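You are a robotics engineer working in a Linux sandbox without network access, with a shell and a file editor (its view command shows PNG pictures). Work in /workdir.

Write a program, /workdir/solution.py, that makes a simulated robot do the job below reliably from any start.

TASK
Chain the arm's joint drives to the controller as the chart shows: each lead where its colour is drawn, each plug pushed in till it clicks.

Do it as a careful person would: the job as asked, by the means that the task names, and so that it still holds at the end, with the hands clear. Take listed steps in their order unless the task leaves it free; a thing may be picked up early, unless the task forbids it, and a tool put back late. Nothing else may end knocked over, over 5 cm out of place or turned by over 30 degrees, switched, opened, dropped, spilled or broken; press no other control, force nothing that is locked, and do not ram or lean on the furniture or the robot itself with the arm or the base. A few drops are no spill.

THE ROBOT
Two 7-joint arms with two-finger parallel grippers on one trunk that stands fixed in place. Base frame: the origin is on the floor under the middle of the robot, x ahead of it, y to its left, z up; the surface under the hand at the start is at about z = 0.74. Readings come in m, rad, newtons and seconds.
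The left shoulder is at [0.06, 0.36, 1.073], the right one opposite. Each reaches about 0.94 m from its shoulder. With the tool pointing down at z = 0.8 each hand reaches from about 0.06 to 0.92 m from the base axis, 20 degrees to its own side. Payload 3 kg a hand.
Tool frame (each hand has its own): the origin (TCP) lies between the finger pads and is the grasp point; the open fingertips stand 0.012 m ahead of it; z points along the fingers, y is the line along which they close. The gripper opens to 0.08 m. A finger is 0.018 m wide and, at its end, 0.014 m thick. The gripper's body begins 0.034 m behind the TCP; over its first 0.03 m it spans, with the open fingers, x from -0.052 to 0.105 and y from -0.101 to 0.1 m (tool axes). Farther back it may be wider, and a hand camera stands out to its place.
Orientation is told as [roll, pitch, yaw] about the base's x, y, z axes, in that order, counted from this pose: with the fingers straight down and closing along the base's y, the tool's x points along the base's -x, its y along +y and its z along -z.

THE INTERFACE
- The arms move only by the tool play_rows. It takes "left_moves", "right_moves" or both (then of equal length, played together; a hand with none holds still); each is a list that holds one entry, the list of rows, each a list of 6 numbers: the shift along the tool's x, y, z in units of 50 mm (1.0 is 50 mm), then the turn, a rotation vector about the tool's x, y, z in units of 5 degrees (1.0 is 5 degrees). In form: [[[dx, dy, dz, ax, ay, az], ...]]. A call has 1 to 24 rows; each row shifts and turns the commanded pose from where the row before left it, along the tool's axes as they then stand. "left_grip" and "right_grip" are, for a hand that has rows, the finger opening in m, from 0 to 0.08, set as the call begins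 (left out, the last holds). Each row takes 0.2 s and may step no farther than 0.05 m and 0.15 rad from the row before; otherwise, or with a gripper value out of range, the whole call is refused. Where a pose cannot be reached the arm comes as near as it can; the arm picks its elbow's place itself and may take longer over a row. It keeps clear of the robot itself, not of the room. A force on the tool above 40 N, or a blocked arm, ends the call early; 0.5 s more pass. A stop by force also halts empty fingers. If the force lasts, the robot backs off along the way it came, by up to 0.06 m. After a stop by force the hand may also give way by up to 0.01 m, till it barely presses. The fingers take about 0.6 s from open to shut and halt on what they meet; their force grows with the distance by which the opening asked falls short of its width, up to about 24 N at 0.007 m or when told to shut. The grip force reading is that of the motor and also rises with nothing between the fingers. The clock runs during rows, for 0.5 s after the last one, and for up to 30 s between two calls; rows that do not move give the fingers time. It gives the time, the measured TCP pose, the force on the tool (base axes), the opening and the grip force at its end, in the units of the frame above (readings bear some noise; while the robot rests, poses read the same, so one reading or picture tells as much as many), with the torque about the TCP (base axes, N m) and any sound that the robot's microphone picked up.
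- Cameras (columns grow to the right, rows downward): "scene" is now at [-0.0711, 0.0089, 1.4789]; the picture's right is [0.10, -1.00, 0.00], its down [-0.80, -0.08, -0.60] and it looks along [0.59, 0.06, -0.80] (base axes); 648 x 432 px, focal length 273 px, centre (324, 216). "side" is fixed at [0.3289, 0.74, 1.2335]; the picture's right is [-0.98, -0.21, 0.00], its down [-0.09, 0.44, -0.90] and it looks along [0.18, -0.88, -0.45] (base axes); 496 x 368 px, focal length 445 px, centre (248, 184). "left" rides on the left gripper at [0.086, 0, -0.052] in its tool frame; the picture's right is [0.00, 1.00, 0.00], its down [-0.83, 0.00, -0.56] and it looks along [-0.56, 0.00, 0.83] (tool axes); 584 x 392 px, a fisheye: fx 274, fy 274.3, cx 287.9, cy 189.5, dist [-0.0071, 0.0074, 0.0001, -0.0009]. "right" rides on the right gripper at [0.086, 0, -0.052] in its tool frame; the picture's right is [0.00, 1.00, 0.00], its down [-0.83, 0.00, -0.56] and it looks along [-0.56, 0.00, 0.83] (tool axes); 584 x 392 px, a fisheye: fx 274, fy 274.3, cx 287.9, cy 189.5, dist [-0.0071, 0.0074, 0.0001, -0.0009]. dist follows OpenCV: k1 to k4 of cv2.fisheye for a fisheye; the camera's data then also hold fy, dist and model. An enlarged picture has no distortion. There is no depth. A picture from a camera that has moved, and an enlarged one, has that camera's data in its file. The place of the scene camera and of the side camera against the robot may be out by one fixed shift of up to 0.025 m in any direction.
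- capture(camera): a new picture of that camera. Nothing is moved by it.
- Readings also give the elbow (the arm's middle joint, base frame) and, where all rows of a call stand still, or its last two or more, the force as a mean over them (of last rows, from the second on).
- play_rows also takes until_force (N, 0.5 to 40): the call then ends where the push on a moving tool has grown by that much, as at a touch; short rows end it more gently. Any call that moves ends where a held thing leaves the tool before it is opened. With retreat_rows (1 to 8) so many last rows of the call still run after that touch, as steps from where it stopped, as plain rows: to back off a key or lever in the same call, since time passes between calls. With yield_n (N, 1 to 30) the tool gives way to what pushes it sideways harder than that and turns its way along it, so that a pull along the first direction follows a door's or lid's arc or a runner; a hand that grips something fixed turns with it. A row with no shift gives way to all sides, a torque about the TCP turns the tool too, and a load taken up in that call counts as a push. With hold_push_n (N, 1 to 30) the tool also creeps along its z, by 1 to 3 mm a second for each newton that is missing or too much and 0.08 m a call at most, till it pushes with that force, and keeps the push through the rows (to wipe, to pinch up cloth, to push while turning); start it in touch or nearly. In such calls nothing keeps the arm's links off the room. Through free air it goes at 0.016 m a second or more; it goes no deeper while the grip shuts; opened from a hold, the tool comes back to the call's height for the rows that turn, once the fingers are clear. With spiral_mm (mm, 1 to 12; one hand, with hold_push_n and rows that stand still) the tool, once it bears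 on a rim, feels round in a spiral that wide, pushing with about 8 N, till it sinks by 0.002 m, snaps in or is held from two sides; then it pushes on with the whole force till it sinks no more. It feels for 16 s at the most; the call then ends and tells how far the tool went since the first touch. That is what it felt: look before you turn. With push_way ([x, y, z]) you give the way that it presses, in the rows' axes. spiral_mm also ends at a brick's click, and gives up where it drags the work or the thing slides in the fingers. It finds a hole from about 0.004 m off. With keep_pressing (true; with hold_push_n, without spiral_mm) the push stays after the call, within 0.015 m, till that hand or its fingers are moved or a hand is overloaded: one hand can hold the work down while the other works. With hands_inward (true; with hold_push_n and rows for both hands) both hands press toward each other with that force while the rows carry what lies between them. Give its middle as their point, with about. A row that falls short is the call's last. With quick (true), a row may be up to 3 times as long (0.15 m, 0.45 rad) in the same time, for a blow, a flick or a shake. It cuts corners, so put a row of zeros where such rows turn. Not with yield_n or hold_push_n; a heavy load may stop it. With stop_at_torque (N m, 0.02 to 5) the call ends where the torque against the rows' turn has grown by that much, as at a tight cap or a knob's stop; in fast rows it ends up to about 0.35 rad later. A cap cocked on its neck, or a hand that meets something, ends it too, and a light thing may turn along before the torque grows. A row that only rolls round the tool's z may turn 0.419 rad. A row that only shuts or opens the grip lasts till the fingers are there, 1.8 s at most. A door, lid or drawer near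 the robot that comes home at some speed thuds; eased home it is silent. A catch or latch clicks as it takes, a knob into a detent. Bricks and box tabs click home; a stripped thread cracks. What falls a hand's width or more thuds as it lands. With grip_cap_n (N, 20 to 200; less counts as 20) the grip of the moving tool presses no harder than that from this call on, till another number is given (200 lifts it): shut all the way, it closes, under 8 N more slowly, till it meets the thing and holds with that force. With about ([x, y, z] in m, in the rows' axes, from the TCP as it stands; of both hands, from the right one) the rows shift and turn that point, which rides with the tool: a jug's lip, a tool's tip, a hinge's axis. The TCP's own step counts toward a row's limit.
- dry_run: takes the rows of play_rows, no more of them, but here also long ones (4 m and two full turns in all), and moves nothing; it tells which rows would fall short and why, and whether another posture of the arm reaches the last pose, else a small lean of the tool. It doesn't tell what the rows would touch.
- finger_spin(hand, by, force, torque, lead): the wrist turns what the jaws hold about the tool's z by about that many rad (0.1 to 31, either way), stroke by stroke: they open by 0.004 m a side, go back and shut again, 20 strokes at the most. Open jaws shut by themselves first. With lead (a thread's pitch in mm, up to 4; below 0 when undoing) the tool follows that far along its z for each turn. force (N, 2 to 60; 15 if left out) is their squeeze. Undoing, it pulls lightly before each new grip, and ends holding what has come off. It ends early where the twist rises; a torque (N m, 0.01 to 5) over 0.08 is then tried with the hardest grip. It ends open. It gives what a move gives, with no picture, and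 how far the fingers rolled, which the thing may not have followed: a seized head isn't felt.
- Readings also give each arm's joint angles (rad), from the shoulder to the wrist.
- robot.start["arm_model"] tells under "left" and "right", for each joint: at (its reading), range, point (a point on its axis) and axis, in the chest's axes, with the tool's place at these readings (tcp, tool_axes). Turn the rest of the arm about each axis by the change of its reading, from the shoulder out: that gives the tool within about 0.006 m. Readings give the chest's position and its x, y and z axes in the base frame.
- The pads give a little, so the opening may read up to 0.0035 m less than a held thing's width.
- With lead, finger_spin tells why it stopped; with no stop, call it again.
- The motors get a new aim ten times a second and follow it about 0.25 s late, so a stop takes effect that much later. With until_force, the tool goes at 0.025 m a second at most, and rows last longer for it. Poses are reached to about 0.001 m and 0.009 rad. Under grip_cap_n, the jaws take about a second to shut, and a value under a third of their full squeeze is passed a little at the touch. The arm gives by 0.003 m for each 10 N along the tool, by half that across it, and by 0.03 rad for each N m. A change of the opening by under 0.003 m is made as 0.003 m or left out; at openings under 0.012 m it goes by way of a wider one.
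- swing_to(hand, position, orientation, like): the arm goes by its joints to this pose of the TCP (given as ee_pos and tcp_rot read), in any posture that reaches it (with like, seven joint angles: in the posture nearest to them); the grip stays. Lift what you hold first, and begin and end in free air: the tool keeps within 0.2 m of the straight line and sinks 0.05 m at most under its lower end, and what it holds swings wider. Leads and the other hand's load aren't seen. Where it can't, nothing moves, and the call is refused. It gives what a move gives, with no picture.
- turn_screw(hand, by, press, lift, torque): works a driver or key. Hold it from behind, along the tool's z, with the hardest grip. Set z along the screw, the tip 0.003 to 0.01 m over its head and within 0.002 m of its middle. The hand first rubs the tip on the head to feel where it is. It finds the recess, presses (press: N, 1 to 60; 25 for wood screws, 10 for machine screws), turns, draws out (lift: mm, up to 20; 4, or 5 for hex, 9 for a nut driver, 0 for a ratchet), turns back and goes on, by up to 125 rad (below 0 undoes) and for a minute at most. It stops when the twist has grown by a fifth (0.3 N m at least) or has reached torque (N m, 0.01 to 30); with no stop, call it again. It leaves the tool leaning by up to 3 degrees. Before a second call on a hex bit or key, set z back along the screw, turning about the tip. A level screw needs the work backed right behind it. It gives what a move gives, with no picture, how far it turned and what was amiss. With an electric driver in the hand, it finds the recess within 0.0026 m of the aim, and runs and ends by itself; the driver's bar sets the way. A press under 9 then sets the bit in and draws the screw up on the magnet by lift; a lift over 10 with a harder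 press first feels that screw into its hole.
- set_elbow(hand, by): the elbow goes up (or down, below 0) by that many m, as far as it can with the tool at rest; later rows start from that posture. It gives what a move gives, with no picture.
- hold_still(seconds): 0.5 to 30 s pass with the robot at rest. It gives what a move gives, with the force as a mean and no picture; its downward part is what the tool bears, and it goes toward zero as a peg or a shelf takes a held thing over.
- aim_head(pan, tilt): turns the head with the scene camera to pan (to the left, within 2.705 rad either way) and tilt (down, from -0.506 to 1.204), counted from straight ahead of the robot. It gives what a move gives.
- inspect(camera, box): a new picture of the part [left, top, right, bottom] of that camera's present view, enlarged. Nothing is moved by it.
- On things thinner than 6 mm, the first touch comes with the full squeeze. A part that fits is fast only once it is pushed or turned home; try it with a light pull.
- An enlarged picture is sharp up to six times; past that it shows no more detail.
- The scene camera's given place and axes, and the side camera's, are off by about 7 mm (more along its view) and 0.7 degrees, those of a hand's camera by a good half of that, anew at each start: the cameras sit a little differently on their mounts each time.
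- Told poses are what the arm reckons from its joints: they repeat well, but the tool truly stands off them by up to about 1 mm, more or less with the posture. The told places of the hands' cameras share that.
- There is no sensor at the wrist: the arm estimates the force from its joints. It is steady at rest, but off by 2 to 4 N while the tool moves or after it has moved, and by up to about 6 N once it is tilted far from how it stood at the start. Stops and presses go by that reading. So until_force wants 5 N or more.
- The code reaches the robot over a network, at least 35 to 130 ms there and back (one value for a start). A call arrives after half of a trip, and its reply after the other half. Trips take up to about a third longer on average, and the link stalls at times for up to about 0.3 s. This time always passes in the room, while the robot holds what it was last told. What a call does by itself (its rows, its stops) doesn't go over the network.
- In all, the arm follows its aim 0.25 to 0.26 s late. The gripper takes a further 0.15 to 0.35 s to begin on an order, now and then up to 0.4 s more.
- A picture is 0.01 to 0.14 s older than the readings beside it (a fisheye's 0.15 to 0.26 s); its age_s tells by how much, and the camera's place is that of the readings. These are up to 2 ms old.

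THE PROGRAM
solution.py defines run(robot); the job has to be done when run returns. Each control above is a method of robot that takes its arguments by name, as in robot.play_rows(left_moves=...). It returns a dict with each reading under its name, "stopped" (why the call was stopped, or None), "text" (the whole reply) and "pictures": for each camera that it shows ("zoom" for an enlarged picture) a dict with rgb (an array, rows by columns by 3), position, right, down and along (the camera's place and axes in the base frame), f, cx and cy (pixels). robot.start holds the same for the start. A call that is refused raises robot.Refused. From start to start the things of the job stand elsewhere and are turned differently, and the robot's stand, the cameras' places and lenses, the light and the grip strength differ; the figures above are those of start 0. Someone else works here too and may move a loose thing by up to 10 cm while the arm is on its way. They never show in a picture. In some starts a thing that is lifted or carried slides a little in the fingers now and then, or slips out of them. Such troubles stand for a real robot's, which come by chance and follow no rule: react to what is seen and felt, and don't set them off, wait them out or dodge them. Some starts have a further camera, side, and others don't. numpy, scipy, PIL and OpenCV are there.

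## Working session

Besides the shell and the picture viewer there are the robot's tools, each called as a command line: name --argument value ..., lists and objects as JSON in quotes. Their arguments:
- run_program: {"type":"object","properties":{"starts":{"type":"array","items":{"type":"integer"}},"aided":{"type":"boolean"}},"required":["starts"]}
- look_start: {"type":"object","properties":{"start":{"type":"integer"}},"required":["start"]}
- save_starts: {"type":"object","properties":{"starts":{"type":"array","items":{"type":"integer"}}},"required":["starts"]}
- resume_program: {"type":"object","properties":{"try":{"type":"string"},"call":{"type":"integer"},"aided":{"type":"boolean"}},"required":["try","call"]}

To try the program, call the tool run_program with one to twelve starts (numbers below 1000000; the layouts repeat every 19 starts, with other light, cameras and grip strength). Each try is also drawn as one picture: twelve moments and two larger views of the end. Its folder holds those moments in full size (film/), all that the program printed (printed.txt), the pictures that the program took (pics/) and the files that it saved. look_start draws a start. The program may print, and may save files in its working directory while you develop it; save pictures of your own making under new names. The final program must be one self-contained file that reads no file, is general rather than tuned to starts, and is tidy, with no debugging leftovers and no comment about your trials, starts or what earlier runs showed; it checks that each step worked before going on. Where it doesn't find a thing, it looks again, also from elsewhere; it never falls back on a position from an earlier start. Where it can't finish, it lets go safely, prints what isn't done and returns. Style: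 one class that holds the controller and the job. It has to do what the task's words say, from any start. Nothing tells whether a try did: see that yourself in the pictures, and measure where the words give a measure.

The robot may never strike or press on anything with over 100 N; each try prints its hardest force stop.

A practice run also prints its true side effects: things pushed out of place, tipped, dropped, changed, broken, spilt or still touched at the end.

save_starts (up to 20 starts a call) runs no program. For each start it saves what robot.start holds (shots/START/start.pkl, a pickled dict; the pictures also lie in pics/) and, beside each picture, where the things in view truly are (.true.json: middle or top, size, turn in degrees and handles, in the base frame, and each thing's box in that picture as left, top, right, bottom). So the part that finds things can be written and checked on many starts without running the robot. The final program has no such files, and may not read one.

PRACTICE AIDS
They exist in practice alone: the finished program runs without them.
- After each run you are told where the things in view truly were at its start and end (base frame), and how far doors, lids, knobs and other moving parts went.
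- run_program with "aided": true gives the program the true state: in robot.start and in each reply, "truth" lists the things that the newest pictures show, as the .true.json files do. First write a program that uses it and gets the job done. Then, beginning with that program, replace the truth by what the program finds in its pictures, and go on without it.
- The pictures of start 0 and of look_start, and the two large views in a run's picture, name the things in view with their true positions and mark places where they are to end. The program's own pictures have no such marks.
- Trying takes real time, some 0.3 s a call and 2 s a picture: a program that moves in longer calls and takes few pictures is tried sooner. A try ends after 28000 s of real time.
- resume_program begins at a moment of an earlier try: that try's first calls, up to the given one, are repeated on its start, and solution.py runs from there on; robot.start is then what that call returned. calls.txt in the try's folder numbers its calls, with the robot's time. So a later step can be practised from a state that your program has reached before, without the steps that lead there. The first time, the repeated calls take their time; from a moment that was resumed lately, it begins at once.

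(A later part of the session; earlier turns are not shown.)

View /workdir/view/m1.png

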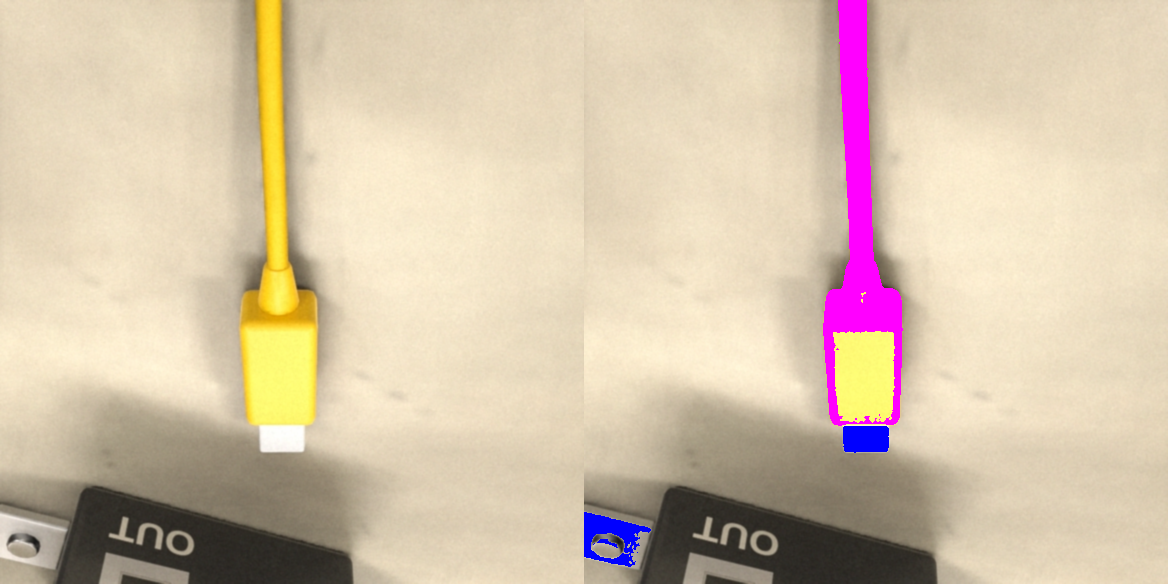

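```bash
cd /workdir && wc -l core.py dbg.py && sed -n 1,420p core.py
```

```text
 1020 core.py
   78 dbg.py
 1098 total
"""Chain the joint drives to their controller with the leads that the chart shows.

The head camera surveys the bench, a hand camera measures each plug just before it is taken,
and every plug is pushed into its socket till it is heard to click. Lengths are in metres.
A place on the bench is often given against the row of sockets: `back` is the distance in
front of their faces, `along` the distance from the leftmost socket to the right.
"""
from collections import Counter
from functools import lru_cache
from itertools import combinations, islice, permutations, product

import cv2
import numpy as np
from scipy.optimize import least_squares, minimize
from scipy.sparse.csgraph import dijkstra
from scipy.spatial.distance import cdist
from scipy.spatial.transform import Rotation

# The robot.
SIDES = {"left": 1, "right": -1}
CAMERA_PLACE = np.array([0.086, 0.0, -0.052])
CAMERA_AXES = np.array([[0, 1, 0], [-0.8272, 0, -0.562], [-0.562, 0, 0.8272]]).T
PARK_PLACE = np.array([0.33, 0.58, 1.08])
PARK_JOINTS = np.array([-0.14, -0.73, -0.49, 2.64, -0.34, 1.19, -0.39])
HAND_CORNERS = np.array([(x, side * y, z) for side in (1, -1) for x, y, z in (
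    (-0.053, 0.015, -0.05), (-0.02, 0.1, -0.037), (0.02, 0.1, -0.037), (-0.03, 0.1, -0.1),
    (0.03, 0.1, -0.1), (0.105, 0.02, -0.046), (-0.009, 0.03, 0.012), (0.009, 0.03, 0.012))])
SHOULDERS = {"left": np.array([0.06, 0.36]), "right": np.array([0.06, -0.36])}
NEAREST, FARTHEST = 0.275, 0.775
WRIST_MIDDLE = -np.pi / 4
OPENING = 0.028
CORD_OPENING = 0.018

# The bench, the drives and the plugs. A plug's own x points from its body to its tip.
TABLE = 0.74
FREE_HEIGHT = TABLE + 0.24
SOCKETS = np.array([0.0, 0.101, 0.145, 0.246, 0.290, 0.391, 0.435, 0.536])
SOCKET_HEIGHT = 0.034
LYING = TABLE + 0.0075
BODY = np.array(list(product((-0.014, 0.014), (-0.0083, 0.0083), (-0.007, 0.007))))
NECK = np.array([(x, y * radius, z * radius) for y, z in product((-1, 1), (-1, 1))
                 for x, radius in ((-0.014, 0.0038), (-0.03, 0.002))])
TIP = np.array(list(product((0.014, 0.027), (-0.006, 0.006), (-0.004, 0.004))))
SEATED_BACK = 0.015
LAY_BACK = 0.03
CORD_LENGTH = 0.29
CORD_HEIGHT = TABLE + 0.0023
PINCH_HEIGHT = TABLE + 0.0133
DRIVES_TOP = TABLE + 0.18
HUES = {"red": (-20, 11), "yellow": (38, 64), "green": (112, 170), "blue": (203, 242)}
ORANGE = (15, 33)

# Where a lead can lie: in the bay before each pair of sockets, or beyond either end of the row.
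SLOTS = np.r_[SOCKETS.reshape(4, 2).mean(1), -0.115, SOCKETS[-1] + 0.115]

# The hold for plugging in: far back on the plug and leaning, to keep the hand off the drives.
LEANING = {"behind": 0.013, "above": 0.0092, "tilt": np.radians(26), "flip": 0.0}


class Setback(Exception):
    """A step did not work out; the bench has to be looked at again."""


class Wiring:
    """Moves the arms, reads the cameras and does the wiring job."""

    def __init__(self, robot):
        self.robot = robot
        self.state = robot.start
        self.lens = dict(robot.start["pictures"])
        self.mount = {camera: np.zeros(6) for camera in ("scene", *SIDES)}
        self.white = {camera: np.full(3, 170.0) for camera in self.mount}
        self.shut = {hand: False for hand in SIDES}
        self.rail = None        # x, y, z of the leftmost socket and the yaw into it
        self.order = []         # the chart's colour for each pair of sockets
        self.clicked = set()    # sockets that hold a plug which was heard to click
        self.filled = {}        # socket -> the plug seen in it
        self.loose = []         # plugs seen on the table
        self.cords = {}         # colour -> table points covered by that lead's cord
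        self.spread = {}        # colour -> table points covered by that lead, plugs included
        self.stacked = set()    # (upper, lower) for leads that lie over one another
        self.steps = Counter()  # (colour, kind of step) -> how often it was begun
        self.awkward = set()    # leads whose next plug has to be laid afresh before it goes in
        self.spurned = {}       # colour -> the hand that last failed at that lead

    # ------------------------------------------------------------------ geometry

    @staticmethod
    def spin(yaw):
        c, s = np.cos(yaw), np.sin(yaw)
        return np.array([[c, -s, 0], [s, c, 0], [0, 0, 1]])

    @staticmethod
    def wrap(angle):
        return (angle + np.pi) % (2 * np.pi) - np.pi

    def attitude(self, yaw, tilt):
        """Tool axes for fingers that point down and lean forward by `tilt`."""
        lean = Rotation.from_euler("y", -tilt).as_matrix()
        return self.spin(yaw) @ lean @ np.diag([-1.0, 1.0, -1.0])

    def place(self, back, along, height, rail=None):
        """The base-frame point of a place given against the sockets."""
        x, y, _, yaw = self.rail if rail is None else rail
        return np.array([x, y, height]) - self.spin(yaw) @ [back, along, 0]

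    def against_rail(self, points):
        """`back` and `along` of base-frame points."""
        local = (self.rail[:3] - points) @ self.spin(self.rail[3])
        return local[..., 0], local[..., 1]

    def region(self, backs, alongs, heights):
        return np.array([self.place(*corner) for corner in product(backs, alongs, heights)])

    def holding(self, centre, yaw, hold):
        """The tool's pose when it holds a plug that has this centre and yaw."""
        offset = self.spin(yaw) @ [-hold["behind"], 0, hold["above"]]
        return centre + offset, self.attitude(yaw + hold["flip"], hold["tilt"])

    # ---------------------------------------------------------------- controller

    def call(self, control, **arguments):
        """Use a control of the robot and keep the newest value of every reading."""
        reply = getattr(self.robot, control)(**arguments)
        self.state = {**self.state, "heard": None, **reply}
        return reply

    def pose(self, hand):
        turn = Rotation.from_euler("xyz", self.state[hand + "_tcp_rot"]).as_matrix()
        return np.array(self.state[hand + "_ee_pos"]), turn @ np.diag([-1.0, 1.0, -1.0])

    @staticmethod
    def rows(start, goal, step, sweep):
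        """Equal rows of at most `step` m and `sweep` rad along the line between two poses."""
        shift = goal[0] - start[0]
        turn = Rotation.from_matrix(start[1].T @ goal[1]).as_rotvec()
        count = int(max(np.linalg.norm(shift) / step, np.linalg.norm(turn) / sweep)) + 1
        axes = [start[1] @ Rotation.from_rotvec(turn * row / count).as_matrix()
                for row in range(count)]
        return [(np.r_[shift @ now / 0.05, np.degrees(turn) / 5] / count).tolist() for now in axes]

    def move(self, hand, goal, guard=None, grip=None, step=None):
        """Go straight to a pose and tell whether the tool arrived.

        With `guard` the move is slow and ends where it meets that force.
        """
        options = {} if grip is None else {hand + "_grip": grip}
        if guard:
            options["until_force"] = guard
        pace = (step or 0.01, 0.08) if guard else (0.035, 0.12)
        shortfalls = 0
        while shortfalls < 2:
            rows = self.rows(self.pose(hand), goal, *pace)
            self.call("play_rows", **{hand + "_moves": [rows[:24]]}, **options)
            short = "out of reach" in self.state["text"]
            shortfalls += short
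            if self.state["stopped"] or (len(rows) <= 24 and not short):
                break
        place, axes = self.pose(hand)
        askew = Rotation.from_matrix(axes.T @ goal[1]).magnitude()
        return np.linalg.norm(place - goal[0]) < (0.004 if guard else 0.008) and askew < 0.06

    def go(self, hand, path, **options):
        for goal in path:
            if not self.move(hand, goal, **options):
                raise Setback(self.state["stopped"] or "the arm fell short")

    def reaches(self, hand, path):
        poses = [self.pose(hand), *path]
        rows = [row for leg in zip(poses, poses[1:]) for row in self.rows(*leg, 1.0, 1.0)]
        try:
            reply = self.robot.dry_run(**{hand + "_moves": [rows]})
        except self.robot.Refused:
            return False
        return "every row is in reach" in reply["text"]

    def set_grip(self, hand, opening):
        self.call("play_rows", **{hand + "_moves": [[[0.0] * 6]], hand + "_grip": opening})
        self.shut[hand] = opening == 0
        return self.state[hand + "_grip_width"]

    def park(self, hand):
        """Rise clear of the bench and go where the head camera sees past the arm."""
        side = SIDES[hand]
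        place, axes = self.pose(hand)
        if place[2] < FREE_HEIGHT - 0.02:
            away = 0.0 if self.rail is None else max(0.0, 0.12 - self.against_rail(place)[0])
            self.move(hand, (place + [-0.3 * away, 0, min(0.11, FREE_HEIGHT - place[2])], axes))
            self.move(hand, (np.r_[place[0] - away, place[1], FREE_HEIGHT], axes))
        rest = (PARK_PLACE * [1, side, 1], self.attitude(0, 0))
        joints = PARK_JOINTS * [side, 1, side, 1, side, 1, side]
        arrived = self.move(hand, rest)
        if not arrived or np.abs(self.state[hand + "_joint angles"] - joints).max() > 0.5:
            try:
                self.call("swing_to", hand=hand, position=rest[0].tolist(),
                          orientation=[0.0, 0.0, 0.0], like=joints.tolist())
            except self.robot.Refused:
                self.move(hand, rest)

    # ------------------------------------------------------------------- cameras

    def view_of(self, camera, picture):
        """A pinhole picture with its told pose, which `corrected` improves."""
        return {"camera": camera, "f": picture["f"], "place": np.array(picture["position"]),
                "axes": np.array([picture["right"], picture["down"], picture["along"]]).T,
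                "middle": np.array([picture["cx"], picture["cy"]]) - 0.5,
                "image": cv2.GaussianBlur(picture["rgb"].astype(np.float32), (0, 0), 0.7)}

    @staticmethod
    def corrected(view, mount):
        """The view with its camera shifted and turned on its mount."""
        return dict(view, place=view["place"] + view["axes"] @ mount[:3],
                    axes=view["axes"] @ Rotation.from_rotvec(mount[3:]).as_matrix())

    def look(self, camera, points):
        """An enlarged view that takes in these points."""
        lens = self.lens[camera]
        if camera in SIDES:
            self.call("hold_still", seconds=0.6)
            place, axes = self.pose(camera)
            local = ((points - place) @ axes - CAMERA_PLACE) @ CAMERA_AXES
            radius = np.hypot(local[:, :1], local[:, 1:2]) + 1e-9
            pixels = local[:, :2] / radius * np.arctan2(radius, local[:, 2:]) * lens["f"]
            pixels += [lens["cx"], lens["cy"]]
        else:
            pixels = self.project(
                self.corrected(self.view_of(camera, lens), self.mount[camera]), points)
        size = np.array(lens["rgb"].shape[1::-1])
        low = np.clip(pixels.min(0), 0, size - 40)
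        high = np.clip(pixels.max(0), low + 40, size)
        reply = self.call("inspect", camera=camera, box=[int(edge) for edge in (*low, *high)])
        return self.corrected(self.view_of(camera, reply["pictures"]["zoom"]), self.mount[camera])

    @staticmethod
    def project(view, points):
        local = (points - view["place"]) @ view["axes"]
        return local[..., :2] / local[..., 2:] * view["f"] + view["middle"]

    @staticmethod
    def ground(view, pixels, height):
        """Where the rays through these pixels meet a level plane."""
        slopes = (np.asarray(pixels, float) - view["middle"]) / view["f"]
        rays = slopes @ view["axes"].T[:2] + view["axes"][:, 2]
        return view["place"] + rays * (height - view["place"][2]) / np.minimum(rays[..., 2:], -1e-6)

    def ground_map(self, view, height):
        rows, columns = np.indices(view["image"].shape[:2])
        return self.ground(view, np.dstack([columns, rows]), height)

    def masks(self, view):
        """The pixels of each colour, judged against the colour of the table."""
        image = (view["image"] / self.white[view["camera"]]).astype(np.float32)
        hue, saturation, value = cv2.split(cv2.cvtColor(image, cv2.COLOR_RGB2HSV))
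        hue = (hue + 60) % 360 - 60
        vivid = (saturation > 0.28) & (saturation * value > 0.1)
        masks = {name: vivid & (hue > low) & (hue < high)
                 for name, (low, high) in dict(HUES, orange=ORANGE).items()}
        masks["white"] = ~vivid & (value > 0.7) & (image[..., 2] > 1.06 * image[..., 0])
        masks["dark"] = ~vivid & (value < 0.6)
        return masks

    @staticmethod
    def blobs(mask, least):
        """Outlines of the patches of a mask that cover at least so many pixels."""
        outlines, _ = cv2.findContours(np.uint8(mask), cv2.RETR_EXTERNAL, cv2.CHAIN_APPROX_NONE)
        return [outline for outline in outlines if cv2.contourArea(outline) >= least]

    @staticmethod
    def centroid(outline):
        moments = cv2.moments(outline)
        return np.array([moments["m10"], moments["m01"]]) / moments["m00"]

    def calibrate(self, hand, along):
        """Find where a hand's camera truly sits from how it sees its own two finger pads."""
        for back, aside in product((0.13, 0.17), (0.0, 0.04, -0.04)):
            over = self.place(back, along + aside, TABLE + 0.19)
            if not self.move(hand, (over, self.attitude(self.rail[3], -0.7)), grip=0.05):
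                continue
            self.mount[hand] = np.zeros(6)
            place, axes = self.pose(hand)
            frame = np.array(list(product((-0.03, 0.03), (-0.05, 0.05), (0.002,))))
            view = self.look(hand, place + frame @ axes.T)
            self.white[hand] = np.median(view["image"][:150].reshape(-1, 3), axis=0)
            image = view["image"] / self.white[hand]
            dark = np.uint8((image.max(2) < 0.52) & (np.ptp(image, axis=2) < 0.12))
            dark = cv2.morphologyEx(dark, cv2.MORPH_OPEN, np.ones((5, 5), np.uint8))
            hulls = [cv2.convexHull(blob) for blob in self.blobs(dark, 0.015 * view["f"] ** 2)]
            reach = self.state[hand + "_grip_width"] / 2 + 0.0048
            pads = np.array([[-0.0002, -reach, 0.002], [-0.0002, reach, 0.002]])
            pads = view["place"] + (pads - CAMERA_PLACE) @ CAMERA_AXES @ view["axes"].T
            for pair in combinations(hulls, 2):
                seen = np.array(sorted(map(tuple, map(self.centroid, pair))))

                def misfit(free):
                    moved = self.corrected(view, np.r_[free[:3], 0, 0, free[3]])
                    return (self.project(moved, pads) - seen).ravel()

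                free = least_squares(misfit, np.zeros(4), x_scale=0.001).x
                sizes = np.array([cv2.contourArea(hull) for hull in pair]) / view["f"] ** 2
                sizes *= ((pads[0] - view["place"]) @ view["axes"][:, 2] - free[2]) ** 2
                if np.abs(free[:3]).max() < 0.02 and abs(free[3]) < 0.025 \
                        and sizes.min() > 0.00022 and sizes.max() < 0.00034:
                    self.mount[hand] = np.r_[free[:3], 0, 0, free[3]]
                    return
        raise Setback(f"the {hand} camera does not see the finger pads")

    # ------------------------------------------------------- sockets and the chart

    def rings(self, view):
        """Pixel centres of light four-cornered frames round a dark hole."""
        grey = view["image"].mean(2) / self.white[view["camera"]].mean()
        centres = []
        for level in 0.3 * 1.13 ** np.arange(11):
            outlines, tree = cv2.findContours(np.uint8(grey > level), cv2.RETR_CCOMP,
                                              cv2.CHAIN_APPROX_NONE)
            for outline, (_, _, child, parent) in zip(outlines, [] if tree is None else tree[0]):
                area = cv2.contourArea(outline)
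                if parent >= 0 or child < 0 or area < 150:
                    continue
                quad = cv2.approxPolyDP(outline, 0.04 * cv2.arcLength(outline, True), True)
                if len(quad) == 4 and cv2.contourArea(quad) > 0.85 * area \
                        and 0.12 < cv2.contourArea(outlines[child]) / area < 0.45:
                    centre = self.centroid(outline)
                    if all(np.linalg.norm(centre - other) > 4 for other in centres):
                        centres.append(centre)
        return centres

    def sockets_in(self, view, within):
        """(view, socket, pixel) for each ring that lies where a socket is expected."""
        found = []
        for pixel in self.rings(view):
            back, along = self.against_rail(self.ground(view, pixel, self.rail[2]))
            socket = np.argmin(np.abs(SOCKETS - along))
            if abs(back) < 2 * within and abs(SOCKETS[socket] - along) < within:
                found.append((view, socket, pixel))
        return found

    def find_rail(self):
        """Find the row of sockets below the orange arm; returns the sightings of them."""
        height = TABLE + SOCKET_HEIGHT
        for pan, tilt in ((0.0, 0.88), (0.0, 0.75), (0.25, 0.88), (-0.25, 0.88)):
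            self.call("aim_head", pan=pan, tilt=tilt)
            self.call("hold_still", seconds=0.5)
            self.lens["scene"] = self.call("capture", camera="scene")["pictures"]["scene"]
            view = self.view_of("scene", self.lens["scene"])
            x, y, _ = np.moveaxis(self.ground_map(view, TABLE), 2, 0)
            near = (abs(x - 0.52) < 0.1) & (abs(y) < 0.3)
            self.white["scene"] = np.median(view["image"][near], axis=0)
            orange = self.masks(view)["orange"] & (abs(x - 0.75) < 0.4) & (abs(y) < 0.7)
            if orange.sum() < 50:
                continue
            middle = self.ground(view, np.median(np.argwhere(orange), axis=0)[::-1], TABLE + 0.1)
            frame = np.array(list(product((-0.1, 0.06), (-0.16, 0.16), (-0.066,))))
            views = [self.look("scene", middle + frame + [0, y, 0]) for y in (0.27, 0, -0.27)]
            seen = [self.ground(view, pixel, height) for view in views for pixel in self.rings(view)]
            seen = np.array([complex(x, y) for x, y, _ in seen])
            best = (0, None)
            for left, right in product(seen, seen):
                for first, second in combinations(SOCKETS, 2):
                    way = (right - left) / (second - first)
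                    if abs(abs(way) - 1) < 0.06 and way.imag < -0.7:
                        row = left + (SOCKETS - first) * way
                        gaps = np.abs(row[:, None] - seen).min(1)
                        best = max(best, (np.sum(np.maximum(0, 1 - gaps / 0.012)), row),
                                   key=lambda entry: entry[0])
            if best[0] > 5.8:
                row = best[1]
                way = (row[-1] - row[0]) / abs(row[-1] - row[0])
                first = row.mean() - SOCKETS.mean() * way
                self.rail = np.array([first.real, first.imag, height, np.angle(way * 1j)])
                return [found for view in views for found in self.sockets_in(view, 0.02)]
        raise Setback("the sockets were not found")

    def sight_sockets(self, hand, along):
        """Sightings of the sockets round a place, from close by."""
        for back, rise in ((0.10, 0.13), (0.13, 0.16), (0.08, 0.17)):
            stand = self.place(back, along, TABLE + rise), self.attitude(self.rail[3], 0.15)
            if self.move(hand, stand, grip=0.08):
                frame = self.region((-0.02, 0.02), (along - 0.11, along + 0.11), (self.rail[2],))
                found = self.sockets_in(self.look(hand, frame), 0.021)
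                if len(found) >= 2:
                    return found
        return []

    def misses(self, sightings, rail, mount=np.zeros(6)):
        """How far, in pixels, the sockets were seen from where they would appear."""
        return np.concatenate([
            self.project(self.corrected(view, mount),
                         self.place(0, SOCKETS[socket], rail[2], rail)) - pixel
            for view, socket, pixel in sightings])

    def fit_rail(self, sightings, doubt):
        known = self.rail
        self.rail = least_squares(
            lambda rail: np.r_[self.misses(sightings, rail), (rail - known) / doubt],
            known, loss="soft_l1", x_scale=0.001).x

    def measure_rail(self):
        """Place the sockets with the hand cameras, then set the head camera right by them."""
        from_afar = self.find_rail()
        close = []
        for hand, along in (("left", SOCKETS[:3].mean()), ("right", SOCKETS[-3:].mean())):
            self.calibrate(hand, along)
            close += self.sight_sockets(hand, along)
            self.park(hand)
        if len(close) < 3:
            raise Setback("the sockets were not seen from close by")
        self.fit_rail(close, doubt=np.array([0.05, 0.05, 0.001, 0.05]))
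        self.mount["scene"] = least_squares(
            lambda mount: np.r_[self.misses(from_afar, self.rail, mount), mount / 0.012],
            np.zeros(6), loss="soft_l1", x_scale=0.001).x

    def read_chart(self):
        """Read the order of the four coloured loops drawn on the chart behind the drives."""
        for alongs in ((-0.1, 0.64), (-0.35, 0.35), (0.2, 0.9)):
            view = self.look("scene", self.region((-0.15, -0.33), alongs, (TABLE, TABLE + 0.25)))
            behind = self.against_rail(self.ground_map(view, TABLE))[0] < -0.1
            masks = self.masks(view)
            boxes = [sorted((cv2.boundingRect(blob) for blob in
                             self.blobs(cv2.dilate(np.uint8(masks[colour] & behind), None), 60)),
```

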